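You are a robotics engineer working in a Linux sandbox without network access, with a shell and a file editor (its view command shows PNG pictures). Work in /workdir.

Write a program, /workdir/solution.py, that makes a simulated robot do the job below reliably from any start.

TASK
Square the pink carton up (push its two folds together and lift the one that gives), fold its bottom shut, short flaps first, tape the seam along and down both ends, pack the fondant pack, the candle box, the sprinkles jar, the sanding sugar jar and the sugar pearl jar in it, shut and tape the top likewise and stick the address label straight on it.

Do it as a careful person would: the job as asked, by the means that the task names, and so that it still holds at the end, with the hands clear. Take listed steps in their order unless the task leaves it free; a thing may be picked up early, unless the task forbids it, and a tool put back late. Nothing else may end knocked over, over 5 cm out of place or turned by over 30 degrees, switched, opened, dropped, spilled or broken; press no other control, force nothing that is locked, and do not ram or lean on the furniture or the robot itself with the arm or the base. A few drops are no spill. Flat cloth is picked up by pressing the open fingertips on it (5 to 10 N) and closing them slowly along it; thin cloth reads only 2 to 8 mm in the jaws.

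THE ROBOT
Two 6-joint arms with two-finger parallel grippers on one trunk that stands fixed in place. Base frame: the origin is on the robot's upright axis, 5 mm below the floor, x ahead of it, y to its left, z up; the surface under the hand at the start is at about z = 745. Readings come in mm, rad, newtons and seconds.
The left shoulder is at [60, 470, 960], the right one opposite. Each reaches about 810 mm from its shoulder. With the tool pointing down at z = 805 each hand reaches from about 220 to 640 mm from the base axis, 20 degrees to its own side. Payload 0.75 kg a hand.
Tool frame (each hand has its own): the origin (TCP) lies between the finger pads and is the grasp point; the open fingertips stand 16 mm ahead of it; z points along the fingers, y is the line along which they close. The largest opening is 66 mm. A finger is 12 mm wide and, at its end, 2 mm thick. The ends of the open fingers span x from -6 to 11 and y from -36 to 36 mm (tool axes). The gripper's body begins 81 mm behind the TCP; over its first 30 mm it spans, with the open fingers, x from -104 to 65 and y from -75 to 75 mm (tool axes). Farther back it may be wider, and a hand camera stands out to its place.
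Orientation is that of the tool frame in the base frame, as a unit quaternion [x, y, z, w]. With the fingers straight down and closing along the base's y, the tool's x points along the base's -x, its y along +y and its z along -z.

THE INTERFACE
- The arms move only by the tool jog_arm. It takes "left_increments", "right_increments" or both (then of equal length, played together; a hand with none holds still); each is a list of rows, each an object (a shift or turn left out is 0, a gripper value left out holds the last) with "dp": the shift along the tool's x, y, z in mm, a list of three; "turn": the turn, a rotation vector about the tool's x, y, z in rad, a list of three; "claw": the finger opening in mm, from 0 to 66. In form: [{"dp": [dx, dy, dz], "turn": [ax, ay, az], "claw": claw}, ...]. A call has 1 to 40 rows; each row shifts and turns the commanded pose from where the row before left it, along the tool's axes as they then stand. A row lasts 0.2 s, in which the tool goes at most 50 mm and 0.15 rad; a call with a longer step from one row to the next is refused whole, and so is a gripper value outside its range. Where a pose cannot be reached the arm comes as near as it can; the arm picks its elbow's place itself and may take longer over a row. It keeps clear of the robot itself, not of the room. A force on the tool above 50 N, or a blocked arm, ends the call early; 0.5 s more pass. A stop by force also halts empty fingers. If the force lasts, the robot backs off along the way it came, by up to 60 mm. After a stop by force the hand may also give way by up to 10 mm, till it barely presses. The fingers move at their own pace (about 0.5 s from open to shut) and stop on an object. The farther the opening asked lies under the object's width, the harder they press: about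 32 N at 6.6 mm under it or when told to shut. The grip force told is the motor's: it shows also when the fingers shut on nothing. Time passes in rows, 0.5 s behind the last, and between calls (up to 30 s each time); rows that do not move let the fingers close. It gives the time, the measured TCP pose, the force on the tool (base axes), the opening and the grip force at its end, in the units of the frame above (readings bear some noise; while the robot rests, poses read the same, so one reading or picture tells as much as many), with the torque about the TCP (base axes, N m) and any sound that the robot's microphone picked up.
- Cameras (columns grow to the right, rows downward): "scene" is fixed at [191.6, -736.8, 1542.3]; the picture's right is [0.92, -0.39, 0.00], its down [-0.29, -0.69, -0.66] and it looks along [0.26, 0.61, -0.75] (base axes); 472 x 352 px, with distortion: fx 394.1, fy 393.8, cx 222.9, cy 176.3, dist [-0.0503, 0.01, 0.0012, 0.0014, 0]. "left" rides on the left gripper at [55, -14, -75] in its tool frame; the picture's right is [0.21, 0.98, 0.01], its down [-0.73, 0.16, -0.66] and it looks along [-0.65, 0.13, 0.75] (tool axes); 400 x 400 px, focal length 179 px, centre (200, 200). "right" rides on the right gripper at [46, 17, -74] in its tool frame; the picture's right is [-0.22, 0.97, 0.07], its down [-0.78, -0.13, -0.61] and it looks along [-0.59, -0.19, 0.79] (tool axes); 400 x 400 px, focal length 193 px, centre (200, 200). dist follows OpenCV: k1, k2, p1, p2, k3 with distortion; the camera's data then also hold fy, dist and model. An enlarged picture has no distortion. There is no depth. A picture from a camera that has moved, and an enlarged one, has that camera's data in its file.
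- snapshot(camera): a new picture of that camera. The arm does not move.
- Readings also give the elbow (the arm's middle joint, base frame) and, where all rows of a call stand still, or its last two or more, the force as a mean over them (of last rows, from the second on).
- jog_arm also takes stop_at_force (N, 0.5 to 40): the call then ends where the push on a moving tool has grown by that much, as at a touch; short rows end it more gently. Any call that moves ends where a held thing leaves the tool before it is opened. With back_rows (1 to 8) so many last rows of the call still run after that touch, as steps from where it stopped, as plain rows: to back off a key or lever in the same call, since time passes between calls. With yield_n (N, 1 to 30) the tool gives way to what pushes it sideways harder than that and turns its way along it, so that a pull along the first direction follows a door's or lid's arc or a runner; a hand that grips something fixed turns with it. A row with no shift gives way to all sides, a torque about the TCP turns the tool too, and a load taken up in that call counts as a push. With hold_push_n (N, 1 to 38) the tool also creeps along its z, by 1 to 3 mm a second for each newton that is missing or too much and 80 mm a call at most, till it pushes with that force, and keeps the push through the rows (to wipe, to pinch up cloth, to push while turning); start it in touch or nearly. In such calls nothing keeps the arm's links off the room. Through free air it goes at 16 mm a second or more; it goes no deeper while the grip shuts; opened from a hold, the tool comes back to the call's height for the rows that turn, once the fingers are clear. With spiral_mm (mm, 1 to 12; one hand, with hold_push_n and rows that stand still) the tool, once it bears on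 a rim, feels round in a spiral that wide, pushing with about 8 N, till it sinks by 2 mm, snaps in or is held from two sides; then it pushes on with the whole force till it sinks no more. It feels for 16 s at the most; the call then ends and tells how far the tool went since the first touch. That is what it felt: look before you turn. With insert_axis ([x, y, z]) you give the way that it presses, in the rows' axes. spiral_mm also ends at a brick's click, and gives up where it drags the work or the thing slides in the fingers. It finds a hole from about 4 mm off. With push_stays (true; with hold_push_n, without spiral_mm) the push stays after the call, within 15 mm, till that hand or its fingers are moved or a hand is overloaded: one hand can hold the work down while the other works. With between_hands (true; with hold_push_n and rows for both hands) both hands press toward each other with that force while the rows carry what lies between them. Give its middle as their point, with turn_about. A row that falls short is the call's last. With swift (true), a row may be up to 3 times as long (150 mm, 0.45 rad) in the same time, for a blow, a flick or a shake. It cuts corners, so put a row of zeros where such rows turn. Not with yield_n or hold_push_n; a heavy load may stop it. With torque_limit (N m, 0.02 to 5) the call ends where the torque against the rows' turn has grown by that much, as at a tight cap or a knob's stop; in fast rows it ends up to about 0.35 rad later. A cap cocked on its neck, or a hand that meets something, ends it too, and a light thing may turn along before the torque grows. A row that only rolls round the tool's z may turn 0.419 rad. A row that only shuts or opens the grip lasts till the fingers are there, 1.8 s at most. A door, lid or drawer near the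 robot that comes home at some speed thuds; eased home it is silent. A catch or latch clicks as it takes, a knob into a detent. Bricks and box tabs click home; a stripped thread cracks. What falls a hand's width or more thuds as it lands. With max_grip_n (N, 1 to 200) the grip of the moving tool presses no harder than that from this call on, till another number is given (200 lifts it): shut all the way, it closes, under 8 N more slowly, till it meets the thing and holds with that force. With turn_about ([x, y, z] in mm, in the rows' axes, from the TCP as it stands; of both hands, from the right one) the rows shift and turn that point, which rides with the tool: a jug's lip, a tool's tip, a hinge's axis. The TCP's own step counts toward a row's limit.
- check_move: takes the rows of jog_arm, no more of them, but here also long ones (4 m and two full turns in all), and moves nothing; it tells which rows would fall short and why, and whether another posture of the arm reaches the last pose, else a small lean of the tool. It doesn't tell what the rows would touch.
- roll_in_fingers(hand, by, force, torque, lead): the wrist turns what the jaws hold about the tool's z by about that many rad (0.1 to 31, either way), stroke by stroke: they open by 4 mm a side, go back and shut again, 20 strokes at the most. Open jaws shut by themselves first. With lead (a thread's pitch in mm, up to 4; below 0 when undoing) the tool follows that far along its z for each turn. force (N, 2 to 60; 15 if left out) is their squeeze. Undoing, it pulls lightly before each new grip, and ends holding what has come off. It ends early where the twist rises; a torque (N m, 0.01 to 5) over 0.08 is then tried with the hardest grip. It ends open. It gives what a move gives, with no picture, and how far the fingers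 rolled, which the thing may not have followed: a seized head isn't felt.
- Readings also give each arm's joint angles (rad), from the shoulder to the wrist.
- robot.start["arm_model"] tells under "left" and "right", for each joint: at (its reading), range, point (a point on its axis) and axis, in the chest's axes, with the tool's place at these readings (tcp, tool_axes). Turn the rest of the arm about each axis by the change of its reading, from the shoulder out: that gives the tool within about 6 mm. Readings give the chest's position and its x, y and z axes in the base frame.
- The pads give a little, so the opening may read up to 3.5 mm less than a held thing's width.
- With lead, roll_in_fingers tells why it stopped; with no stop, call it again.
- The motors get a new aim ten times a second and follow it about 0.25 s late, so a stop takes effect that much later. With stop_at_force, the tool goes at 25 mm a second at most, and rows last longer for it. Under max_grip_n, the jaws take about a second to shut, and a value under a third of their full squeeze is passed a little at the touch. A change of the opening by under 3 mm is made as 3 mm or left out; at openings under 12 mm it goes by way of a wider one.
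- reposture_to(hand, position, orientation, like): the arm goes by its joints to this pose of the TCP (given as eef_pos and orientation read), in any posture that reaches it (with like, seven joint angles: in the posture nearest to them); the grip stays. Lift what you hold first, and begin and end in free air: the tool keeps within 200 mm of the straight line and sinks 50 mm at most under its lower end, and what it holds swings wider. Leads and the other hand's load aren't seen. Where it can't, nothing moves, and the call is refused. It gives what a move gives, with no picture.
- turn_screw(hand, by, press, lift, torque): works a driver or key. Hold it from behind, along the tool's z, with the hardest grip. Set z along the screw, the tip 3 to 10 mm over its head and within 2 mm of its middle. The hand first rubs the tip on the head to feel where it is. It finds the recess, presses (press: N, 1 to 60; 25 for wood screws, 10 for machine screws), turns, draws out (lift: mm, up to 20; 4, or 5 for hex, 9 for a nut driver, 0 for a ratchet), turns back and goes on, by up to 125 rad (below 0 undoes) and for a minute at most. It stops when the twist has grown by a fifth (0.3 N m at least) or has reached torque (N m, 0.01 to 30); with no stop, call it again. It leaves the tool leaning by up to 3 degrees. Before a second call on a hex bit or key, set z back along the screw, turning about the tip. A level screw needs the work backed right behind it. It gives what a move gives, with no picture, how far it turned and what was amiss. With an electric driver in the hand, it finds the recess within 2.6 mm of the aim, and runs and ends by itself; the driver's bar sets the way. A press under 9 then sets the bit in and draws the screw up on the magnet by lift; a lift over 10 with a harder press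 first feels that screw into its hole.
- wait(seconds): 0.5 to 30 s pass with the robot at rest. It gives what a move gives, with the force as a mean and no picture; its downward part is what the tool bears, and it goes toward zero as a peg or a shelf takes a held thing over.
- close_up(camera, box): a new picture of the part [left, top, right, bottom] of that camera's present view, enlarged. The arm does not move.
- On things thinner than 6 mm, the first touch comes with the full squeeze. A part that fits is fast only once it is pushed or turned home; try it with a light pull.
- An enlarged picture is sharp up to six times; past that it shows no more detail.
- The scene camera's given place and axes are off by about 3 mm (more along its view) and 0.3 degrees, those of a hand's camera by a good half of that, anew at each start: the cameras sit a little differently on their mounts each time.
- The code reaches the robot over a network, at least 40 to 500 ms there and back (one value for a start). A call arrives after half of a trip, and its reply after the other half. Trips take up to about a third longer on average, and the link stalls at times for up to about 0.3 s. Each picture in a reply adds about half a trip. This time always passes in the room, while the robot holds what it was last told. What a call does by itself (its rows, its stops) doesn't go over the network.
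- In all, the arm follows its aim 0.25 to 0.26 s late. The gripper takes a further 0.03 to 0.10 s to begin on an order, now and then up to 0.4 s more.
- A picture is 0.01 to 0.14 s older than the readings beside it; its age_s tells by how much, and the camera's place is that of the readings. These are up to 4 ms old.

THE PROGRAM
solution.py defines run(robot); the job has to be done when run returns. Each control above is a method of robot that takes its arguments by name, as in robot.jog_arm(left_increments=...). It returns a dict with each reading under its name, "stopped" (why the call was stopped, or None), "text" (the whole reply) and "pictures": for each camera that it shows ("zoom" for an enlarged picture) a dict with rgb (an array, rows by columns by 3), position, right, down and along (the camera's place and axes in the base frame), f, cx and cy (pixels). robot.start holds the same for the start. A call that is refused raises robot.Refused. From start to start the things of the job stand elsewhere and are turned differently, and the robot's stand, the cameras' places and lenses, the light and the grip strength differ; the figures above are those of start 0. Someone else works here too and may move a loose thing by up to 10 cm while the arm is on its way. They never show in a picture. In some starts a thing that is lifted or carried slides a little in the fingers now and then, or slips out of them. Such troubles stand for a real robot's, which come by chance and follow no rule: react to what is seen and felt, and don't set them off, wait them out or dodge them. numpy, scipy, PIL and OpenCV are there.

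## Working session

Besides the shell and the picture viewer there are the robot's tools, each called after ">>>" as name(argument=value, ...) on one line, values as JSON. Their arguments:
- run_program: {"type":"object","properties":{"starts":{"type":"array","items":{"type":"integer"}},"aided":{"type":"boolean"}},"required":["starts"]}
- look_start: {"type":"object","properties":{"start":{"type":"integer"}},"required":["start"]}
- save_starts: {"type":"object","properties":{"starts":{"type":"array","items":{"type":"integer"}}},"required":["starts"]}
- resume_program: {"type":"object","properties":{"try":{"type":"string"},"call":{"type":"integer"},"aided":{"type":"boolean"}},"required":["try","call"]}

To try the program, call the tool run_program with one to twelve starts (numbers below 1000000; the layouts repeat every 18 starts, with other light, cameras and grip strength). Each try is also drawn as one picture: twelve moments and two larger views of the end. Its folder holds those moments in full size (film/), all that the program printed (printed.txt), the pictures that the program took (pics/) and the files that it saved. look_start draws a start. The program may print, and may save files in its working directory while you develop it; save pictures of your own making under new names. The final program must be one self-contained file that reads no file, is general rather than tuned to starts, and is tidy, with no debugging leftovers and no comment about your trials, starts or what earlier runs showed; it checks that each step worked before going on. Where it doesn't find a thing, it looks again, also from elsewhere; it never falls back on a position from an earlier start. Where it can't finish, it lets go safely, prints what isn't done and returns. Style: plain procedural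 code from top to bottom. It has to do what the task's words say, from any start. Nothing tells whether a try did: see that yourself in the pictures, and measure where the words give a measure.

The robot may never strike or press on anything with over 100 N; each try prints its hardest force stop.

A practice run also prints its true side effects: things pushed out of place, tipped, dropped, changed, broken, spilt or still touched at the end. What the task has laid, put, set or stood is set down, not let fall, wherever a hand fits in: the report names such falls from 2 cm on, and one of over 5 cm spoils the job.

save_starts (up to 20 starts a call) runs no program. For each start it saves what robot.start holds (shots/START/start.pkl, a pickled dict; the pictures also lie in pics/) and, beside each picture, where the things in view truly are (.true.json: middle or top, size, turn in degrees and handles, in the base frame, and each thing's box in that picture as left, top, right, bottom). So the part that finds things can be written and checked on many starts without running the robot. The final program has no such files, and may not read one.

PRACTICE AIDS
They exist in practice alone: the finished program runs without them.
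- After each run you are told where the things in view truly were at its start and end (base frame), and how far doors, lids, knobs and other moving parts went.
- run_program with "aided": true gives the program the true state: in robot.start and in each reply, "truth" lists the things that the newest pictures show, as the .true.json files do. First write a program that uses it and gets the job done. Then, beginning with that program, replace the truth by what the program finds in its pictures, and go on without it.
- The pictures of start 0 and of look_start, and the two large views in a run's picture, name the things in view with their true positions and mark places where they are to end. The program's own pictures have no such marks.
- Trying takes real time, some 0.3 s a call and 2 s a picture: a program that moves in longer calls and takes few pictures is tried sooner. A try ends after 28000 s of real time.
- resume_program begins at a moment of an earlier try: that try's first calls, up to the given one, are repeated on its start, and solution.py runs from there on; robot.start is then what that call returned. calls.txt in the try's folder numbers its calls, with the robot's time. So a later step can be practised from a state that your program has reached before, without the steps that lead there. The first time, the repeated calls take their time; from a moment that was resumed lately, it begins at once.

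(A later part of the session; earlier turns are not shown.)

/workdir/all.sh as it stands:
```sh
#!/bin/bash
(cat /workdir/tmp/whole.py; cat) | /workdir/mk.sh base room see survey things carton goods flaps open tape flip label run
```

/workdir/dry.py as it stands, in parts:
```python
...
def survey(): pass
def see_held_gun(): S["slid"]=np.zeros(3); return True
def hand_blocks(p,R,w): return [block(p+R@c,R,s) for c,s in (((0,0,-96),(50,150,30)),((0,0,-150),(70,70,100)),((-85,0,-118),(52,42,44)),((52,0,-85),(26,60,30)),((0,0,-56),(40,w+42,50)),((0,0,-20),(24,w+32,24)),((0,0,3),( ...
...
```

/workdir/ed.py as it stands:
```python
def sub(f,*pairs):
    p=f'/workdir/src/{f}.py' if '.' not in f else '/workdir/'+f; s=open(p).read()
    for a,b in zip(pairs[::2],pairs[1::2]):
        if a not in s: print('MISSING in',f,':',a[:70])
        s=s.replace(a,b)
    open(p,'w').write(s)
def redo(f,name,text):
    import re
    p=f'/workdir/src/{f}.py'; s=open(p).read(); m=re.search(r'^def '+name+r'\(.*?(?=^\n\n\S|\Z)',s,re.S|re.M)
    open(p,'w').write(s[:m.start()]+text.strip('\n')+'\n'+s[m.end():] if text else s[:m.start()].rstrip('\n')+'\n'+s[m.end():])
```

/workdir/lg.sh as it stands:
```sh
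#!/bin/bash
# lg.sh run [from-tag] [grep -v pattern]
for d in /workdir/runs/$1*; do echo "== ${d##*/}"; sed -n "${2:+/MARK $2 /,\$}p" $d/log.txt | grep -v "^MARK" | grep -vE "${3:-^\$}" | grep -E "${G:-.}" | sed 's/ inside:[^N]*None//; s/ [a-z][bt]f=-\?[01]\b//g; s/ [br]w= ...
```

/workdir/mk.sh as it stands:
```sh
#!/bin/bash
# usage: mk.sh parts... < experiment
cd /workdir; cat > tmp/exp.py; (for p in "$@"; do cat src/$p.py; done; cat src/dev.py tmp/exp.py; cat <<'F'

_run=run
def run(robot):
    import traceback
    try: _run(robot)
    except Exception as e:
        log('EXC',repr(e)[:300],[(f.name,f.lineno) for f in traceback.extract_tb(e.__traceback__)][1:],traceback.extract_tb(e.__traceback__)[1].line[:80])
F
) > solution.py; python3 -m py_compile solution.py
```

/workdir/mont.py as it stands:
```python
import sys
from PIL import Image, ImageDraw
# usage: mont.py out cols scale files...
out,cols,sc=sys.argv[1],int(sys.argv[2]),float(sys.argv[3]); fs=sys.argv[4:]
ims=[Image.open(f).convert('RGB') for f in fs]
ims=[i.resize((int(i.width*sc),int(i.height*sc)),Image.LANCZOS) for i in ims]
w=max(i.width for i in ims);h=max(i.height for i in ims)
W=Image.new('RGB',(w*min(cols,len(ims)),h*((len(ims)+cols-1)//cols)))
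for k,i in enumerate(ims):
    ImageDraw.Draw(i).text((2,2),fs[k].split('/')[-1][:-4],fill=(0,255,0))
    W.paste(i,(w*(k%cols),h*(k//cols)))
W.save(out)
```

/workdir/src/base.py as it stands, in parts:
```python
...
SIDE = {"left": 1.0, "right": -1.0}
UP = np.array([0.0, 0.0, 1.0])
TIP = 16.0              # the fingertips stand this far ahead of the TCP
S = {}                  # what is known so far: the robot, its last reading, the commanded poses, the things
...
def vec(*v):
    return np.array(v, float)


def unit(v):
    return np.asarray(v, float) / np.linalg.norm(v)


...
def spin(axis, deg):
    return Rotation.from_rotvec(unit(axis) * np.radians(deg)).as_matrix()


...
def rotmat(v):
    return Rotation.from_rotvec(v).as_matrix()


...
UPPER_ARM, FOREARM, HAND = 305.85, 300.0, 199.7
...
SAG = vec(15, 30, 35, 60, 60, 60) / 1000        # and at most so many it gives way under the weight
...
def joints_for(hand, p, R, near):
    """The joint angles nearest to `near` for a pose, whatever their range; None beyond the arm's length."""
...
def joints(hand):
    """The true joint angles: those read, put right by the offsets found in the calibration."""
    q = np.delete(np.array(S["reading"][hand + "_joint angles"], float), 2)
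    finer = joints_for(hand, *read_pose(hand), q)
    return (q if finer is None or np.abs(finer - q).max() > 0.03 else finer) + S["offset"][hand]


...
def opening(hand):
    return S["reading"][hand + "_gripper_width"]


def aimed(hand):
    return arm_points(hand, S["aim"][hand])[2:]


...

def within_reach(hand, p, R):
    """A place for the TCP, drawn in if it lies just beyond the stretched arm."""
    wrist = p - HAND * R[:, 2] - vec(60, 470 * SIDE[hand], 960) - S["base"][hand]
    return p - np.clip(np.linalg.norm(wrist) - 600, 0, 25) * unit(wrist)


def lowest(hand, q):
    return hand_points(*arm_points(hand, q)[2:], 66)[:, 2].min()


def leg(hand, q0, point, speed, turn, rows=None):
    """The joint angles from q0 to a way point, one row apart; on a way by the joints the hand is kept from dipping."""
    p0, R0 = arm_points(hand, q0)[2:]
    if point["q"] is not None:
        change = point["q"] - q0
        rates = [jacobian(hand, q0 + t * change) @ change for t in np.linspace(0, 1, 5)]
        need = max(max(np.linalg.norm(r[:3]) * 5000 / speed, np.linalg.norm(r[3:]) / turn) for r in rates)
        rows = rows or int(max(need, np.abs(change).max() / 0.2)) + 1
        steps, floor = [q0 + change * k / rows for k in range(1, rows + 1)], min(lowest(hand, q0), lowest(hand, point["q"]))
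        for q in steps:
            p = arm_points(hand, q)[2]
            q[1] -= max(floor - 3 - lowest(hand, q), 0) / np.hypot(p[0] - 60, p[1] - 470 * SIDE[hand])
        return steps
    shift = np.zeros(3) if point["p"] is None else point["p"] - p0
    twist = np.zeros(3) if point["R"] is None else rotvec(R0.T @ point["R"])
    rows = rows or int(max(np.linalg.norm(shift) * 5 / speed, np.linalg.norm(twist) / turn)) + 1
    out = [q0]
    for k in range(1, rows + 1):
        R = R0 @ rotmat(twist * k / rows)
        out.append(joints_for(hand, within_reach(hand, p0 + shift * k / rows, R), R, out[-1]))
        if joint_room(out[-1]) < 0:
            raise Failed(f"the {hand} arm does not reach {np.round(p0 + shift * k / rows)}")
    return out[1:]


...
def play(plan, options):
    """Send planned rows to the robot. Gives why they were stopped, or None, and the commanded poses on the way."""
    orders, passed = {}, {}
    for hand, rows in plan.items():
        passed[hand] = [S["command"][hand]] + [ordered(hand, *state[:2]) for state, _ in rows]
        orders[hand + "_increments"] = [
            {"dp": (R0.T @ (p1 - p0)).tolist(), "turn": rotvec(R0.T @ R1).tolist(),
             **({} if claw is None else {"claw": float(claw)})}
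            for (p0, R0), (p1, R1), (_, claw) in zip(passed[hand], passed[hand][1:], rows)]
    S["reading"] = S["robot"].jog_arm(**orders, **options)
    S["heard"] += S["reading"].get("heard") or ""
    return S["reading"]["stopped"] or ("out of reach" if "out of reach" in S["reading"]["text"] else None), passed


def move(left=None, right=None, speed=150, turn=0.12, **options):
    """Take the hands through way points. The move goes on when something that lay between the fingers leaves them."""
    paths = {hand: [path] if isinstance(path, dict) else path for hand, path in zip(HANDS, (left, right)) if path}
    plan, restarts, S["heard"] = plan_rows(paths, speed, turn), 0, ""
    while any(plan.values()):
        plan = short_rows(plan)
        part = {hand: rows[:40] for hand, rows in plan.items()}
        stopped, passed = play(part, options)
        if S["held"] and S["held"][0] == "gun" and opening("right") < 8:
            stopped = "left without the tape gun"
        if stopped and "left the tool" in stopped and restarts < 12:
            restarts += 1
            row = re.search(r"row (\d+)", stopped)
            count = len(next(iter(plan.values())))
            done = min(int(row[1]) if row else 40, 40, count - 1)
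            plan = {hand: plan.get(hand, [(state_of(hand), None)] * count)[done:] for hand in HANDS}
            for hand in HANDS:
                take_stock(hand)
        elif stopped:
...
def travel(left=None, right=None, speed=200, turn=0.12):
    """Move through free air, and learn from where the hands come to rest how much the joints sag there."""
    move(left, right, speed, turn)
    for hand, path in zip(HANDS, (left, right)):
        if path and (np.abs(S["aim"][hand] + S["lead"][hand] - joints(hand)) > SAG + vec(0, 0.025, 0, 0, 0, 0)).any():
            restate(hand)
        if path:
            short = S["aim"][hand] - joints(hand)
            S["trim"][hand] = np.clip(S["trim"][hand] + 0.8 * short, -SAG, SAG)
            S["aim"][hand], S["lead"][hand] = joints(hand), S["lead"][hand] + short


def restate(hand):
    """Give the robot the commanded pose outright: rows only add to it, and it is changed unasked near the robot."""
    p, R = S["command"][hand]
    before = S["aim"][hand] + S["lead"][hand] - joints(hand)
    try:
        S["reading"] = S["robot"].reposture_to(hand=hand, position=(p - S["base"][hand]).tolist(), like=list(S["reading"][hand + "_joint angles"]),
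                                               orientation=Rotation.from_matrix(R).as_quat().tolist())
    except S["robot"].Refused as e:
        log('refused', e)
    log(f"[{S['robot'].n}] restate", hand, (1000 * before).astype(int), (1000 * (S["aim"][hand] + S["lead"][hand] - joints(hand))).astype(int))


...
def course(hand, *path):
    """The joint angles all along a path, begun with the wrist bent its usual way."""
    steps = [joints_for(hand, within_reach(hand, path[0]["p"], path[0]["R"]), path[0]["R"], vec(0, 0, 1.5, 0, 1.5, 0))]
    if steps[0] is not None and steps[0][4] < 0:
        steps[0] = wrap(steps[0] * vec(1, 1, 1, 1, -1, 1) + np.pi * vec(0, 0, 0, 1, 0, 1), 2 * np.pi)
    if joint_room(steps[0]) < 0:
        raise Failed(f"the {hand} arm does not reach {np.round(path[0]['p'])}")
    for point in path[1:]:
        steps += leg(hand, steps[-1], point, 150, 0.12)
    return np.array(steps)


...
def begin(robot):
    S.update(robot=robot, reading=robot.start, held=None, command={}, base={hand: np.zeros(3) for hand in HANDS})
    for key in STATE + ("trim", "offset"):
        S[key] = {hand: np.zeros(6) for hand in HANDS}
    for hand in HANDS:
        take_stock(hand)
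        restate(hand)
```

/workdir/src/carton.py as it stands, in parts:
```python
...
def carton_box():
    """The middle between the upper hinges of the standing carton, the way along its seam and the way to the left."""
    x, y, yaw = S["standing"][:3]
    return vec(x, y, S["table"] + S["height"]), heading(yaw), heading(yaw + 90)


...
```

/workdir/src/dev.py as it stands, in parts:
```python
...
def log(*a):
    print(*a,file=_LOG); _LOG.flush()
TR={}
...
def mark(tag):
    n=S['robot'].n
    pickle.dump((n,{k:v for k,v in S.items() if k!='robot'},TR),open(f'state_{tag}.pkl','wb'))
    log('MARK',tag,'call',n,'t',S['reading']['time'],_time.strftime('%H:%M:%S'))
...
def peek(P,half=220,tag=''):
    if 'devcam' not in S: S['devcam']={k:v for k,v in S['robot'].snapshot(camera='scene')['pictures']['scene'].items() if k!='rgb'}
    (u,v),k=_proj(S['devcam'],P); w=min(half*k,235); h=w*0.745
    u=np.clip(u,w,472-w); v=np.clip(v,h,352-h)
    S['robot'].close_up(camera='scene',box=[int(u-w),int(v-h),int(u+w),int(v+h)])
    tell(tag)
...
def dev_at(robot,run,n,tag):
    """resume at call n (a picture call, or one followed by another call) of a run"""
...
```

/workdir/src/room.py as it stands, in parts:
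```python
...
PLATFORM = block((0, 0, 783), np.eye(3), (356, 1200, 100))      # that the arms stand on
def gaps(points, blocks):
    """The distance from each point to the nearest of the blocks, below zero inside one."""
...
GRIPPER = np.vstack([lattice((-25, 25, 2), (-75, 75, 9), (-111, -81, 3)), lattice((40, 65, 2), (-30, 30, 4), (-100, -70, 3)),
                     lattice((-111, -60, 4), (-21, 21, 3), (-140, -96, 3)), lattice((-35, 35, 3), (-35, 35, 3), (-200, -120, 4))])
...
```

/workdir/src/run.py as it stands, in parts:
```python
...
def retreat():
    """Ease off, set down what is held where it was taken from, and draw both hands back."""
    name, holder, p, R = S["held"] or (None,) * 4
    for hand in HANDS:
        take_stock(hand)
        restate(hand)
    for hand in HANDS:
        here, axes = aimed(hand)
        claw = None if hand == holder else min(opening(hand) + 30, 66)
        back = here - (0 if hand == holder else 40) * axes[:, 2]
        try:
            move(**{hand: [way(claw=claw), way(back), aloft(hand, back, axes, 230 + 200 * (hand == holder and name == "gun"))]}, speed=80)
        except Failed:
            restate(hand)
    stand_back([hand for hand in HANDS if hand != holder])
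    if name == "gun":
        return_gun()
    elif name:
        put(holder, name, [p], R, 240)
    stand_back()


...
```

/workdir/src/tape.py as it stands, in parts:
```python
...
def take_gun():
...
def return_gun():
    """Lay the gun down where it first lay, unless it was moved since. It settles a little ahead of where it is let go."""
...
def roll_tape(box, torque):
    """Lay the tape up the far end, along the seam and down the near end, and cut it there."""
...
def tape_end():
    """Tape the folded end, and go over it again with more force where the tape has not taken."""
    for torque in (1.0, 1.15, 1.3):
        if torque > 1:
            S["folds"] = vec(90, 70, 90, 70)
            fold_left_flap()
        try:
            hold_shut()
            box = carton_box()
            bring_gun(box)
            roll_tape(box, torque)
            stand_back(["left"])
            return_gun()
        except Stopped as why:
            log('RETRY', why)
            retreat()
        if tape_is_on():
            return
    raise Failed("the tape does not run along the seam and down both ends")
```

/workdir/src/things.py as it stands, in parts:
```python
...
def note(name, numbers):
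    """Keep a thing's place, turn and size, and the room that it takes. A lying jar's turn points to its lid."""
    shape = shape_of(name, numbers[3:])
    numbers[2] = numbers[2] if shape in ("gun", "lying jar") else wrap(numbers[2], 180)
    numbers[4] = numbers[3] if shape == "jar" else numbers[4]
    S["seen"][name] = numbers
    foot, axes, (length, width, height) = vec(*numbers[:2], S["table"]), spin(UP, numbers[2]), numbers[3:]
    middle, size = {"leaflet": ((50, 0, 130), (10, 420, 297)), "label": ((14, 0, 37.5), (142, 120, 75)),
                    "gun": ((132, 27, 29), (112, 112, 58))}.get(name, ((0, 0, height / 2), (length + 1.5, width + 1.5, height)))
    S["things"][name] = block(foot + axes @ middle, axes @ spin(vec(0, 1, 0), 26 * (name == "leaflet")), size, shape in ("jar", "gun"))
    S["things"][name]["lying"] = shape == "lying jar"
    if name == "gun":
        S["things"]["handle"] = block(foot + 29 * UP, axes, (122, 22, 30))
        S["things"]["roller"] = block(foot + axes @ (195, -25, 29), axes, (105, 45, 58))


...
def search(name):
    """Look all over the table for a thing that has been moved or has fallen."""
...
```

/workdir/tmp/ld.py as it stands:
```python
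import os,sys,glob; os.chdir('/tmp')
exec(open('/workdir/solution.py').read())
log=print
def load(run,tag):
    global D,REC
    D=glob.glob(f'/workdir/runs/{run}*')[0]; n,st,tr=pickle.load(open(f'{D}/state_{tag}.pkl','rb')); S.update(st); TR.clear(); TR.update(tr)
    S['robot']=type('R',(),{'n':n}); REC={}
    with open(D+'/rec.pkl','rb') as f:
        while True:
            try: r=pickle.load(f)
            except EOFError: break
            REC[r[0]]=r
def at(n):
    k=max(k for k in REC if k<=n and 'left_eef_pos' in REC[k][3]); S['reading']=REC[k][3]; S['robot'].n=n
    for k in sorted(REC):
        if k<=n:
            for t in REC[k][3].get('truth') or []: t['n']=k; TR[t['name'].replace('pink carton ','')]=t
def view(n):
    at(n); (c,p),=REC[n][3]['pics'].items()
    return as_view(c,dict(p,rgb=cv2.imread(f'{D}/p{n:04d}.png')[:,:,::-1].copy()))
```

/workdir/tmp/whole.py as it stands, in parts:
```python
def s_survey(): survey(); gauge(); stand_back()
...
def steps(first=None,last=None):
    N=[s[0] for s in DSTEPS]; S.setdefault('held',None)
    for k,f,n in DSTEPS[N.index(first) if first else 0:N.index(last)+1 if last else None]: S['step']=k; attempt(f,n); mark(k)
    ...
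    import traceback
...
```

```bash
cd /workdir && grep -n "within_reach" src/*.py | grep -v "def "; cat > tmp/e.py <<'E'
from ed import *
redo('base','within_reach','''def within_reach(hand, p, R):
    """A pose, drawn in if it lies just beyond the stretched arm, and steeper if the gripper comes near the platform."""
    for _ in range(12):
        if p[0] > 400 or gaps(p + GRIPPER @ R.T, [PLATFORM]).min() > 14:
            break
        tip, R = p + TIP * R[:, 2], spin(vec(0, 1, 0), 1) @ R
        p = tip - TIP * R[:, 2]
    wrist = p - HAND * R[:, 2] - vec(60, 470 * SIDE[hand], 960) - S["base"][hand]
    return p - np.clip(np.linalg.norm(wrist) - 600, 0, 25) * unit(wrist), R
''')
sub('base','''        R = R0 @ rotmat(twist * k / rows)
        out.append(joints_for(hand, within_reach(hand, p0 + shift * k / rows, R), R, out[-1]))''','''        out.append(joints_for(hand, *within_reach(hand, p0 + shift * k / rows, R0 @ rotmat(twist * k / rows)), out[-1]))''',
'''within_reach(hand, path[0]["p"], path[0]["R"]), path[0]["R"], vec''','''*within_reach(hand, path[0]["p"], path[0]["R"]), vec''',
'''    return S["reading"]["stopped"] or ("out of reach" if "out of reach" in S["reading"]["text"] else None), passed
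''','''    short = [float(mm) for mm in re.findall(r"short by ([\\d.]+) mm", S["reading"]["text"])]
    S["astray"].update(plan if short else ())
    return S["reading"]["stopped"] or ("out of reach" if sum(short) > 15 else None), passed
''','''        if path and (np.abs(S["aim"][hand] + S["lead"][hand] - joints(hand)) > SAG + vec(0, 0.025, 0, 0, 0, 0)).any():
''','''        behind = np.abs(S["aim"][hand] + S["lead"][hand] - joints(hand))
        if path and (hand in S["astray"] or (behind > SAG + vec(0, 0.025, 0, 0, 0, 0)).any()):
''','''as_quat().tolist())
''','''as_quat().tolist())
        S["astray"].discard(hand)
''','held=None, command','held=None, astray=set(), command')
sub('tmp/whole.py',"S.setdefault('held',None)","S.setdefault('held',None); S.setdefault('astray',set())")
sub('tape','''        except Stopped as why:
            log('RETRY', why)
            retreat()
''','''        except Stopped as why:
            log('RETRY', why)
            retreat()
            S["folds"] = vec(90, 70, 90, 70)
''','''def see_held_gun():''','''def recover_gun():
    """Find the gun that has slipped out of the fingers, and take it back to its place."""
    place, swing, S["held"] = S["seen"]["gun"], S["swing"], None
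    search("gun")
    take_gun()
    note("gun", place)
    S["swing"] = swing
    return_gun()


def see_held_gun():''')
sub('run','''    if name == "gun":
''','''    if name == "gun" and opening("right") < 8:
        recover_gun()
    elif name == "gun":
''')
E
PYTHONPATH=. python3 tmp/e.py; python3 - <<'E'
import pickle
with open('/workdir/runs/131_start10/rec.pkl','rb') as f:
    while True:
        r=pickle.load(f)
        if r[0] in (580,581): print(r[3]['time'],r[3]['stopped'],r[3]['text'][:200])
        if r[0]>581: break
E
cat <<'E' | ./all.sh
def run(robot):
    dev_at(robot,'131_start16',186,'bshut'); S['astray']=set(); S['swing']=vec(50,-50,-15); S['slid']=vec(3.2,1.5,-1.8); S['held']='gun','right',*aimed('right')
    S['standing']=vec(416,-143,2,88,90,86,85,85); S['folds'][:]=90
    try:
        try: roll_tape(carton_box(),1)
        except Stopped as e: log('STOP',e); peek(S['work'],400); retreat()
        mark('rec')
    except Failed as e: log('END',e)
    peek(S['work'],400); peek(vec(450,-600,760),250)
E
```

```text
src/base.py:202:        out.append(joints_for(hand, within_reach(hand, p0 + shift * k / rows, R), R, out[-1]))
src/base.py:357:    steps = [joints_for(hand, within_reach(hand, path[0]["p"], path[0]["R"]), path[0]["R"], vec(0, 0, 1.5, 0, 1.5, 0))]
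1245.8 None time: 1245.8
left_eef_pos: [304.4, -110.7, 851.5]
left_orientation: [0.088, 0.841, -0.032, 0.533]
left_wrist_force: [-1.2, 9.1, 24.0]
left_moment: [0.92, 0.21, -0.22]
left_gripper_width: 65.9
left_gri
1249.6 None time: 1249.6
left_eef_pos: [300.5, -122.5, 869.2]
left_orientation: [0.549, 0.648, 0.257, 0.46]
left_wrist_force: [-1.2, 4.3, 13.6]
left_moment: [-0.26, 0.35, 0.16]
left_gripper_width: 52.7
left_grip_
```

>>> resume_program(try="131_start16", call=186, aided=true)

```text
start 16: the program ran to its end; ended at 348 s after 11 calls; force stops 0; side effects: none; picture: runs/132_start16/film.png
truly, at the start (base frame, mm): pink carton middle [411.0, -195.0, 749.0], turned -95.0 degrees; fondant pack middle [431.0, 40.0, 764.0], turned -167.0 degrees; pink carton inside top [367.0, -191.0, 826.0], turned -95.0 degrees; candle box middle [553.0, 25.0, 759.0], turned 20.0 degrees; sprinkles jar middle [324.0, 0.0, 781.0], turned 46.0 degrees; sanding sugar jar middle [340.0, 153.0, 781.0], turned -125.0 degrees; sugar pearl jar middle [424.0, 273.0, 781.0], turned -120.0 degrees; address label middle [548.0, 162.0, 822.0], turned -95.0 degrees; pink carton left bottom flap middle [330.0, -152.0, 755.0], turned to 0.0 degrees (shut 90.0, open 0.0); pink carton left wall middle [414.0, -160.0, 755.0], turned to 2.0 degrees (shut 90.0, open 0.0); pink carton front bottom flap middle [323.0, -187.0, 749.0], turned to 0.0 degrees (shut 90.0, open 0.0); pink carton left top flap middle [499.0, -167.0, 755.0], turned to 0.0 degrees (shut 90.0, open 0.0); pink carton front top flap middle [500.0, -203.0, 749.0], turned to 0.0 degrees (shut 90.0, open 0.0); pink carton back bottom flap middle [309.0, -336.0, 758.0], turned to 0.0 degrees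 (shut 90.0, open 0.0); pink carton back wall middle [398.0, -344.0, 758.0], turned to 178.0 degrees (shut 90.0, open 0.0); label feeder middle [574.0, 160.0, 785.0], turned -95.0 degrees
truly, at the end (base frame, mm): pink carton middle [392.0, -200.0, 874.0], turned -5.0 degrees; fondant pack middle [426.0, 172.0, 764.0], turned 180.0 degrees; candle box middle [553.0, 25.0, 759.0], turned 20.0 degrees; sprinkles jar middle [306.0, 218.0, 781.0], turned 47.0 degrees; sanding sugar jar middle [340.0, 153.0, 781.0], turned -125.0 degrees; sugar pearl jar middle [424.0, 273.0, 781.0], turned -120.0 degrees; address label middle [548.0, 162.0, 822.0], turned -95.0 degrees; pink carton back bottom flap middle [408.0, -78.0, 947.0], turned to 53.1 degrees (shut 90.0, open 0.0); pink carton left bottom flap middle [328.0, -118.0, 921.0], turned to 88.6 degrees (shut 90.0, open 0.0); pink carton right bottom flap middle [475.0, -129.0, 921.0], turned to 88.6 degrees (shut 90.0, open 0.0); pink carton left wall middle [290.0, -113.0, 874.0], turned to 88.0 degrees (shut 90.0, open 0.0); pink carton front bottom flap middle [395.0, -170.0, 947.0], turned to 52.8 degrees (shut 90.0, open 0.0); pink carton right wall middle [513.0, -134.0, 874.0], turned to 88.0 degrees (shut 90.0, open 0.0); pink carton left top flap middle [290.0, -113.0, 789.0], turned to -0.0 degrees (shut 90.0, open 0.0); label feeder middle [574.0, 160.0, 785.0], turned -95.0 degrees; pink carton right top flap middle [513.0, -134.0, 789.0], turned to 0.0 degrees (shut 90.0, open 0.0)
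truly, parts that move: pink carton left bottom flap turns from 90 (shut) to 0 (open) degrees: 0 at the start, -0.8 to 108.7 on the way, 88.6 at the end; pink carton left wall turns from 90 (shut) to 0 (open) degrees: 2 at the start, 2 to 135 on the way, 88 at the end; pink carton front bottom flap turns from 90 (shut) to 0 (open) degrees: 0 at the start, -1.4 to 90.3 on the way, 52.8 at the end; pink carton left top flap turns from 90 (shut) to 0 (open) degrees: 0 at the start, 0 to 0 on the way, -0 at the end; pink carton front top flap turns from 90 (shut) to 0 (open) degrees: 0 at the start, -2.3 to 3.1 on the way, 0.1 at the end; pink carton back bottom flap turns from 90 (shut) to 0 (open) degrees: 0 at the start, -1.3 to 90.3 on the way, 53.1 at the end; pink carton back wall turns from 90 (shut) to 0 (open) degrees: 178 at the start, 45 to 178 on the way, 92 at the end; pink carton right bottom flap turns from 90 (shut) to 0 (open) degrees: -0 at the start, -0 to 157.1 on the way, 88.6 at the end
```

```bash
cd /workdir && ./lg.sh 132; ls runs/132*/p0*.png | tr '\n' ' ' | sed 's/runs[^ ]*\/p0//g'; python3 mont.py tmp/a.png 5 0.7 runs/132*/p0*.png
```

```text
== 132_start16
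 [187] heard: thud | stopped in row 3 (right hand): the held thing left the tool; the commanded pose is now the measured one
STOP a hand was left without the tape gun
[188] TRUE bbf=87 fbf=90 lbf=90 rbf=90 btf=2 lw=88 carton:[418 -220 874] y2 t90
[189] restate left [0 0 0 0 0 0] [0 -1 4 0 0 1]
[190] restate right [0 0 0 0 0 0] [0 -9 -3 5 0 0]
[192] restate left [0 0 0 0 0 0] [0 -10 0 0 0 -1]
[194] restate right [0 0 0 0 0 0] [0 -9 -4 4 1 3]
END a hand was left without the tape gun
[196] TRUE bbf=53 fbf=53 lbf=89 rbf=89 lw=88 carton:[392 -200 874] y-5 t90
[197] TRUE bbf=53 fbf=53 lbf=89 rbf=89 lw=88 carton:[392 -200 874] y-5 t90

188.png 196.png 197.png 
```

View /workdir/tmp/a.png

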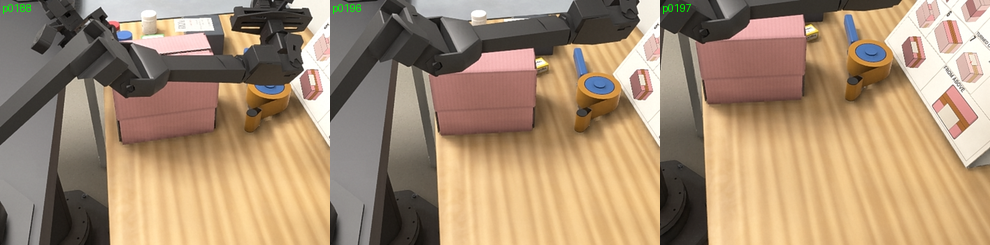

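```bash
cd /workdir && cat > tmp/e.py <<'E'
from ed import *
sub('base','''            stopped = "left without the tape gun"
''','''            stopped, S["held"], S["gun fell"] = "left without the tape gun", None, True
''')
sub('tape','''place, swing, S["held"] = S["seen"]["gun"], S["swing"], None''','''place, swing = S["seen"]["gun"], S["swing"]''')
sub('run','''if name == "gun" and opening("right") < 8:''','''if S.pop("gun fell", False):''','''        back = here - (0 if hand == holder else 40) * axes[:, 2]
''','''        back = here + 10 * UP - (0 if hand == holder else 20) * axes[:, 2]
''','230 + 200 *','280 + 150 *')
E
PYTHONPATH=. python3 tmp/e.py
cat > tmp/r.txt <<'E'
def run(robot):
    dev_at(robot,'131_start16',186,'bshut'); S['astray']=set(); S['swing']=vec(50,-50,-15); S['slid']=vec(3.2,1.5,-1.8); S['held']='gun','right',*aimed('right')
    S['standing']=vec(416,-143,2,88,90,86,85,85); S['folds'][:]=90
    try:
        try: roll_tape(carton_box(),1)
        except Stopped as e: log('STOP',e); retreat()
        mark('rec')
    except Failed as e: log('END',e)
    peek(S['work'],400); peek(vec(450,-600,760),250)
E
./all.sh < tmp/r.txt
```

```text
(no output)
```

>>> resume_program(try="131_start16", call=186, aided=true)

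```text
start 16: the program ran to its end; ended at 386 s after 40 calls; force stops 0; side effects: order gun is still touched; picture: runs/133_start16/film.png
truly, at the start (base frame, mm): pink carton middle [411.0, -195.0, 749.0], turned -95.0 degrees; fondant pack middle [431.0, 40.0, 764.0], turned -167.0 degrees; pink carton inside top [367.0, -191.0, 826.0], turned -95.0 degrees; candle box middle [553.0, 25.0, 759.0], turned 20.0 degrees; sprinkles jar middle [324.0, 0.0, 781.0], turned 46.0 degrees; sanding sugar jar middle [340.0, 153.0, 781.0], turned -125.0 degrees; sugar pearl jar middle [424.0, 273.0, 781.0], turned -120.0 degrees; address label middle [548.0, 162.0, 822.0], turned -95.0 degrees; pink carton left bottom flap middle [330.0, -152.0, 755.0], turned to 0.0 degrees (shut 90.0, open 0.0); pink carton left wall middle [414.0, -160.0, 755.0], turned to 2.0 degrees (shut 90.0, open 0.0); pink carton front bottom flap middle [323.0, -187.0, 749.0], turned to 0.0 degrees (shut 90.0, open 0.0); pink carton left top flap middle [499.0, -167.0, 755.0], turned to 0.0 degrees (shut 90.0, open 0.0); pink carton front top flap middle [500.0, -203.0, 749.0], turned to 0.0 degrees (shut 90.0, open 0.0); pink carton back bottom flap middle [309.0, -336.0, 758.0], turned to 0.0 degrees (shut 90.0, open 0.0); pink carton back wall middle [398.0, -344.0, 758.0], turned to 178.0 degrees (shut 90.0, open 0.0); label feeder middle [574.0, 160.0, 785.0], turned -95.0 degrees
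truly, at the end (base frame, mm): pink carton middle [415.0, -214.0, 874.0], turned 2.0 degrees; fondant pack middle [426.0, 172.0, 764.0], turned 180.0 degrees; pink carton inside top [412.0, -138.0, 918.0], turned 2.0 degrees; candle box middle [553.0, 25.0, 759.0], turned 20.0 degrees; address label middle [548.0, 162.0, 822.0], turned -95.0 degrees; blue tape gun middle [330.0, -294.0, 1126.0], turned -96.0 degrees; pink carton back bottom flap middle [417.0, -99.0, 924.0], turned to 90.3 degrees (shut 90.0, open 0.0); pink carton back wall middle [416.0, -61.0, 874.0], turned to 92.3 degrees (shut 90.0, open 0.0); pink carton left bottom flap middle [342.0, -141.0, 920.0], turned to 90.0 degrees (shut 90.0, open 0.0); pink carton right bottom flap middle [489.0, -134.0, 920.0], turned to 90.0 degrees (shut 90.0, open 0.0); pink carton left wall middle [303.0, -141.0, 874.0], turned to 87.7 degrees (shut 90.0, open 0.0); pink carton front bottom flap middle [414.0, -176.0, 924.0], turned to 90.3 degrees (shut 90.0, open 0.0); pink carton right wall middle [527.0, -134.0, 874.0], turned to 87.7 degrees (shut 90.0, open 0.0); pink carton left top flap middle [303.0, -141.0, 789.0], turned to -0.0 degrees (shut 90.0, open 0.0); pink carton right top flap middle [527.0, -134.0, 789.0], turned to 0.0 degrees (shut 90.0, open 0.0); label feeder middle [574.0, 160.0, 785.0], turned -95.0 degrees
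truly, parts that move: pink carton left bottom flap turns from 90 (shut) to 0 (open) degrees: 0 at the start, 0 to 90 on the way, 90 at the end; pink carton left wall turns from 90 (shut) to 0 (open) degrees: 2 at the start, 2 to 87.7 on the way, 87.7 at the end; pink carton front bottom flap turns from 90 (shut) to 0 (open) degrees: 0 at the start, 0 to 90.3 on the way, 90.3 at the end; pink carton left top flap turns from 90 (shut) to 0 (open) degrees: 0 at the start, 0 to 0 on the way, -0 at the end; pink carton front top flap turns from 90 (shut) to 0 (open) degrees: 0 at the start, -1.1 to 0 on the way, -1.1 at the end; pink carton back bottom flap turns from 90 (shut) to 0 (open) degrees: 0 at the start, 0 to 90.3 on the way, 90.3 at the end; pink carton back wall turns from 90 (shut) to 0 (open) degrees: 178 at the start, 92.3 to 178 on the way, 92.3 at the end; pink carton right bottom flap turns from 90 (shut) to 0 (open) degrees: 90.3 at the start, 90 to 90.3 on the way, 90 at the end
```

```bash
cd /workdir && ./lg.sh 133 "" restate
```

```text
== 133_start16
[189] TRUE bbf=88 fbf=90 lbf=90 rbf=90 lw=88 carton:[419 -218 874] y2 t90
Mz -0.07 moved [0 1] roller [140.6 1.1 -35.9] in hand [-0 -3 2] [0.8 -20.3 -0.2] lean -7.2 skew -0.2 cant -1.8
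 [190] heard: rip
tw 0.00 w 21.8 [191] TRUE bbf=87 fbf=90 lbf=90 rbf=90 lw=88 carton:[419 -218 874] y3 t90
Mz -0.70 moved [0 1] roller [128.1 -2.5 -45.3] in hand [-0 0 0] [3.6 -20.3 -0.4] lean -5.9 skew 1.7 cant -1.4
 [192] heard: rip
tw 0.00 w 21.8 [193] TRUE bbf=87 fbf=90 lbf=90 rbf=90 lw=88 carton:[419 -218 874] y3 t90
Mz -1.17 moved [0 1] roller [127.8 2.8 -34.1] in hand [-3 4 5] [-0.5 -19.6 -2.2] lean -6.0 skew -1.9 cant -1.8
tw 0.00 w 21.8 [195] TRUE bbf=87 fbf=90 lbf=90 rbf=90 lw=88 carton:[419 -218 874] y3 t90
Mz -0.99 moved [0 1] roller [127 2.6 -25.7] in hand [-3 4 5] [-0.3 -19.6 -2.2] lean -6.4 skew -1.8 cant -1.8
 [196] heard: rip
tw 0.00 w 21.8 [197] TRUE bbf=87 fbf=90 lbf=90 rbf=90 lw=88 carton:[419 -218 874] y3 t90
Mz -1.09 moved [0 1] roller [127 3.4 -12.6] in hand [-4 4 5] [-1 -19.6 -2.3] lean -6.4 skew -2.4 cant -1.9
[203] TRUE bbf=87 fbf=90 lbf=90 rbf=90 lw=88 carton:[419 -218 874] y3 t90
Mz 0.02 moved [0 1] roller [135.2 5.3 26.1] in hand [-3 5 5] [-0.4 -19.5 -2.4] lean -2.9 skew -1.8 cant -1.7
[204] held gun [4.6 -1 4.1] err [2.9 -4.5 6.4] 26
 [205] heard: rip, rip
[206] TRUE bbf=90 fbf=90 lbf=90 rbf=90 lw=88 carton:[419 -218 874] y3 t90
Mz 0.22 moved [0 1] roller [45.4 -8.8 17.1] in hand [-2 1 4] [1.3 -19.6 -1 ] lean 2.3 skew 0.3 cant 3.1
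[210] TRUE bbf=90 fbf=90 lbf=90 rbf=90 lw=88 carton:[418 -217 874] y2 t90
Mz 0.18 moved [-1 2] roller [45.1 -8.4 17.2] in hand [-2 2 4] [1.4 -19.7 -1 ] lean 2.3 skew 1.0 cant 3.1
 [211] heard: rip, rip, rip
[213] TRUE bbf=90 fbf=90 lbf=90 rbf=90 lw=88 carton:[418 -217 874] y2 t90
Mz 0.41 moved [-1 2] roller [-130.1 -11.4 -11.5] in hand [0 1 4] [0.7 -19.8 -1.2] lean 58.5 skew -3.7 cant 2.3
 [214] heard: rip
tw 0.00 w 21.8 [215] TRUE bbf=90 fbf=90 lbf=90 rbf=90 lw=88 carton:[418 -217 874] y2 t90
Mz 0.70 moved [-1 2] roller [-128.9 -7.2 -12.5] in hand [2 -6 2] [0.1 -20.1 0.8] lean 56.3 skew -2.6 cant 2.0
 [216] heard: rip
tw 0.00 w 21.8 [217] TRUE bbf=90 fbf=90 lbf=90 rbf=90 lw=88 carton:[418 -217 874] y2 t90
Mz 1.11 moved [-1 2] roller [-128.7 -8.7 -23.1] in hand [2 -7 2] [-0.3 -20.3 1.1] lean 56.4 skew -3.1 cant 2.0
tw 0.00 w 21.8 [219] TRUE bbf=90 fbf=90 lbf=90 rbf=90 lw=88 carton:[418 -217 874] y2 t90
Mz 1.17 moved [-1 2] roller [-127.8 -8.9 -34.4] in hand [1 -8 2] [-0 -20.2 1.3] lean 56.0 skew -3.1 cant 2.1
 [220] heard: rip
tw 0.00 w 21.8 [221] TRUE bbf=90 fbf=90 lbf=90 rbf=90 lw=88 carton:[418 -217 874] y2 t90
Mz 1.11 moved [-1 2] roller [-127.4 -8.8 -43 ] in hand [2 -8 3] [-0.1 -20.1 1.4] lean 56.1 skew -3.1 cant 2.0
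 [222] heard: snap
[223] TRUE bbf=90 fbf=90 lbf=90 rbf=90 lw=88 carton:[418 -217 874] y2 t90
Mz -0.00 moved [-1 2] roller [-197.7 -8.1 64.8] in hand [-1 -8 5] [-1.3 -19.9 1.6] lean -0.8 skew -1.1 cant 3.2
[225] TRUE bbf=90 fbf=90 lbf=90 rbf=90 lw=88 carton:[415 -214 874] y2 t90
[226] TRUE bbf=90 fbf=90 lbf=90 rbf=90 lw=88 carton:[415 -214 874] y2 t90
pre=189 anchor=210 cut=224 rec=224 
```

```bash
cd /workdir && cat > tmp/r.txt <<'E'
def run(robot):
    dev_at(robot,'131_start16',187,'bshut'); S['astray']=set(); S['swing']=vec(50,-50,-15); S['gun fell']=True
    S['standing']=vec(416,-143,2,88,90,86,85,85); S['folds'][:]=90
    try:
        retreat()
        mark('rec')
    except Failed as e: log('END',e)
    peek(S['work'],400); peek(vec(450,-600,760),250)
E
./all.sh < tmp/r.txt
```

```text
(no output)
```

>>> resume_program(try="131_start16", call=187, aided=true)

```text
start 16: the program ran to its end; ended at 359 s after 18 calls; force stops 0; side effects: none; picture: runs/134_start16/film.png
truly, at the start (base frame, mm): pink carton middle [411.0, -195.0, 749.0], turned -95.0 degrees; fondant pack middle [431.0, 40.0, 764.0], turned -167.0 degrees; pink carton inside top [367.0, -191.0, 826.0], turned -95.0 degrees; candle box middle [553.0, 25.0, 759.0], turned 20.0 degrees; sprinkles jar middle [324.0, 0.0, 781.0], turned 46.0 degrees; sanding sugar jar middle [340.0, 153.0, 781.0], turned -125.0 degrees; sugar pearl jar middle [424.0, 273.0, 781.0], turned -120.0 degrees; address label middle [548.0, 162.0, 822.0], turned -95.0 degrees; pink carton left bottom flap middle [330.0, -152.0, 755.0], turned to 0.0 degrees (shut 90.0, open 0.0); pink carton left wall middle [414.0, -160.0, 755.0], turned to 2.0 degrees (shut 90.0, open 0.0);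 pink carton front bottom flap middle [323.0, -187.0, 749.0], turned to 0.0 degrees (shut 90.0, open 0.0); pink carton left top flap middle [499.0, -167.0, 755.0], turned to 0.0 degrees (shut 90.0, open 0.0); pink carton front top flap middle [500.0, -203.0, 749.0], turned to 0.0 degrees (shut 90.0, open 0.0); pink carton back bottom flap middle [309.0, -336.0, 758.0], turned to 0.0 degrees (shut 90.0, open 0.0); pink carton back wall middle [398.0, -344.0, 758.0], turned to 178.0 degrees (shut 90.0, open 0.0); label feeder middle [574.0, 160.0, 785.0], turned -95.0 degrees
truly, at the end (base frame, mm): pink carton middle [287.0, -193.0, 874.0], turned -7.0 degrees; fondant pack middle [426.0, 172.0, 764.0], turned 180.0 degrees; pink carton inside top [296.0, -117.0, 918.0], turned -7.0 degrees; candle box middle [553.0, 25.0, 759.0], turned 20.0 degrees; sprinkles jar middle [306.0, 218.0, 781.0], turned 47.0 degrees; sugar pearl jar middle [424.0, 273.0, 781.0], turned -120.0 degrees; address label middle [548.0, 162.0, 822.0], turned -95.0 degrees; pink carton back bottom flap middle [305.0, -71.0, 947.0], turned to 53.1 degrees (shut 90.0, open 0.0); pink carton back wall middle [309.0, -41.0, 874.0], turned to 91.6 degrees (shut 90.0, open 0.0); pink carton front bottom flap middle [290.0, -163.0, 947.0], turned to 52.7 degrees (shut 90.0, open 0.0); pink carton right bottom flap middle [371.0, -124.0, 921.0], turned to 88.3 degrees (shut 90.0, open 0.0); pink carton left bottom flap middle [224.0, -109.0, 921.0], turned to 88.3 degrees (shut 90.0, open 0.0); pink carton right wall middle [409.0, -130.0, 874.0], turned to 88.4 degrees (shut 90.0, open 0.0); pink carton left wall middle [187.0, -104.0, 874.0], turned to 88.4 degrees (shut 90.0, open 0.0); pink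 carton front top flap middle [287.0, -193.0, 785.0], turned to -0.5 degrees (shut 90.0, open 0.0); label feeder middle [574.0, 160.0, 785.0], turned -95.0 degrees
truly, parts that move: pink carton left bottom flap turns from 90 (shut) to 0 (open) degrees: 0 at the start, 0 to 90 on the way, 88.3 at the end; pink carton left wall turns from 90 (shut) to 0 (open) degrees: 2 at the start, 2 to 88.4 on the way, 88.4 at the end; pink carton front bottom flap turns from 90 (shut) to 0 (open) degrees: 0 at the start, 0 to 90.3 on the way, 52.7 at the end; pink carton left top flap turns from 90 (shut) to 0 (open) degrees: 0 at the start, 0 to 0 on the way, -0 at the end; pink carton front top flap turns from 90 (shut) to 0 (open) degrees: 0 at the start, -1 to 0 on the way, -0.5 at the end; pink carton back bottom flap turns from 90 (shut) to 0 (open) degrees: 0 at the start, 0 to 87.5 on the way, 53.1 at the end; pink carton back wall turns from 90 (shut) to 0 (open) degrees: 178 at the start, 91.6 to 178 on the way, 91.6 at the end; pink carton right bottom flap turns from 90 (shut) to 0 (open) degrees: 90.3 at the start, 88.3 to 90.3 on the way, 88.3 at the end
```

```bash
cd /workdir && ./lg.sh 134 "" restate | head -20
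```

```text
== 134_start16
 [191] heard: thud
[203] seen gun [621 -220 -86] err [-1.8 -60.3 -85.8] sc 0.24 [1.3 0.5] gun 0.17 0.02
END the tape gun is out of reach
[204] TRUE bbf=53 fbf=53 lbf=88 rbf=88 btf=2 lw=88 carton:[287 -193 874] y-7 t90
[205] TRUE bbf=53 fbf=53 lbf=88 rbf=88 btf=2 lw=88 carton:[287 -193 874] y-7 t90
```

```bash
cd /workdir && cat > tmp/t.py <<'E'
exec(open('/workdir/tmp/ld.py').read())
load('131_start16','bshut'); D=glob.glob('/workdir/runs/134*')[0]; REC={}
with open(D+'/rec.pkl','rb') as f:
    while True:
        try: r=pickle.load(f)
        except EOFError: break
        REC[r[0]]=r
        if 'left_eef_pos' in r[3] and r[0]<196: print(r[0],r[1],r[3]['time'],r[3]['left_eef_pos'],r[3]['right_eef_pos'],r[3]['left_wrist_force'])
at(205); print(TR['blue tape gun'])
E
python3 -W ignore tmp/t.py; ls runs/134*/film; python3 mont.py tmp/a.png 5 0.6 runs/134*/film/0[0-4]* runs/134*/p0*.png
```

```text
188 reposture_to 335.5 [290.8, -144.3, 923.4] [611.7, -146.8, 1071.6] [-1.8, 11.0, 5.3]
189 reposture_to 336.4 [290.8, -144.4, 923.5] [613.3, -145.4, 1056.1] [-0.9, 7.1, 6.7]
190 jog_arm 338.9 [282.3, -135.6, 1034.7] [613.3, -145.4, 1055.7] [0.1, -2.2, -4.4]
191 jog_arm 340.4 [281.8, -135.7, 1035.2] [614.1, -169.4, 1075.3] [0.9, 0.1, -5.3]
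192 jog_arm 345.8 [329.0, 129.5, 1040.3] [257.5, -377.0, 1052.2] [6.5, -5.5, 0.6]
193 jog_arm 346.7 [328.0, 129.5, 1040.0] [255.8, -377.9, 1050.7] [6.4, -6.9, 0.6]
194 jog_arm 348.9 [328.0, 129.5, 1040.1] [304.9, -498.0, 1079.5] [7.0, -5.8, -0.1]
{'name': 'blue tape gun', 'centre': [629.0, -159.0, 1003.0], 'size': [307.0, 125.0, 58.0], 'yaw': 180.0, 'tilt': 90, 'foot_top_z': [842.0, 1164.0], 'handles': [[625.0, -159.0, 1098.0]], 'n': 190}
00_332s.png
01_332s.png
02_351s.png
03_351s.png
04_351s.png
05_351s.png
06_358s.png
07_358s.png
08_358s.png
09_358s.png
10_359s.png
11_359s.png
```

View /workdir/tmp/a.png

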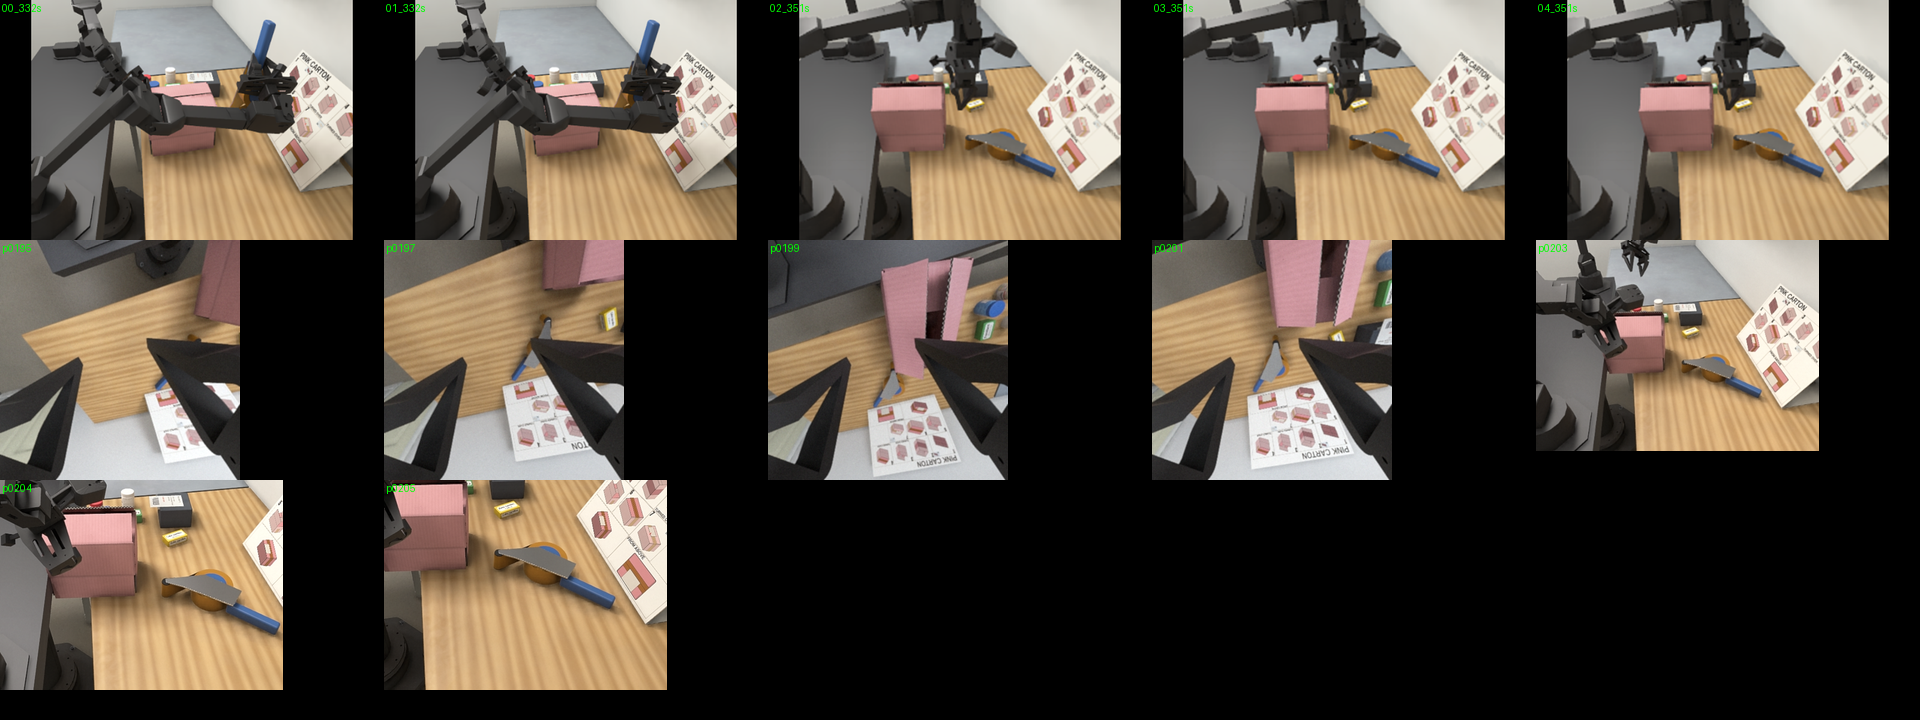

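```bash
cd /workdir && for f in runs/*/log.txt; do awk -v f=${f%/log.txt} '/\] grip |\] gun |\] label \|/{last=$0; n++} /left the tool/{split(last,a,"|"); if(last!="") print substr(f,6), a[1], $1, ($0~/thud/?"thud":"")}' $f; done | awk '{gsub(/[][]/,""); for(i=3;i<=NF;i++) if($i~/^[0-9]+$/){d=$i-$2}; if(d<8 || ($3=="gun" && d<50)) print}' | sort -n | tail -30; echo; cat runs/*/log.txt | grep -c "\] gun |"; cat runs/*/log.txt | grep -c "\] grip "; grep -l "MARK survey" runs/*/log.txt | xargs grep -l "\] gun |" | sed 's/.*_start//; s/\/.*//' | sort -n | uniq -c | awk '{printf "%s:%s ",$2,$1}'
```

```text
073_start3 42 grip fondant pack t=74.7  43 
073_start3 42 grip fondant pack t=74.7  44 
116_start5 520 grip white jar t=1006.0  522 thud
118_start10 68 grip red jar t=151.1  70 
127_start12 364 grip red jar t=594.7  365 
131_start16 183 gun t=323.4  187 thud
131_start8 433 grip red jar t=818.0  435 

0
332
```

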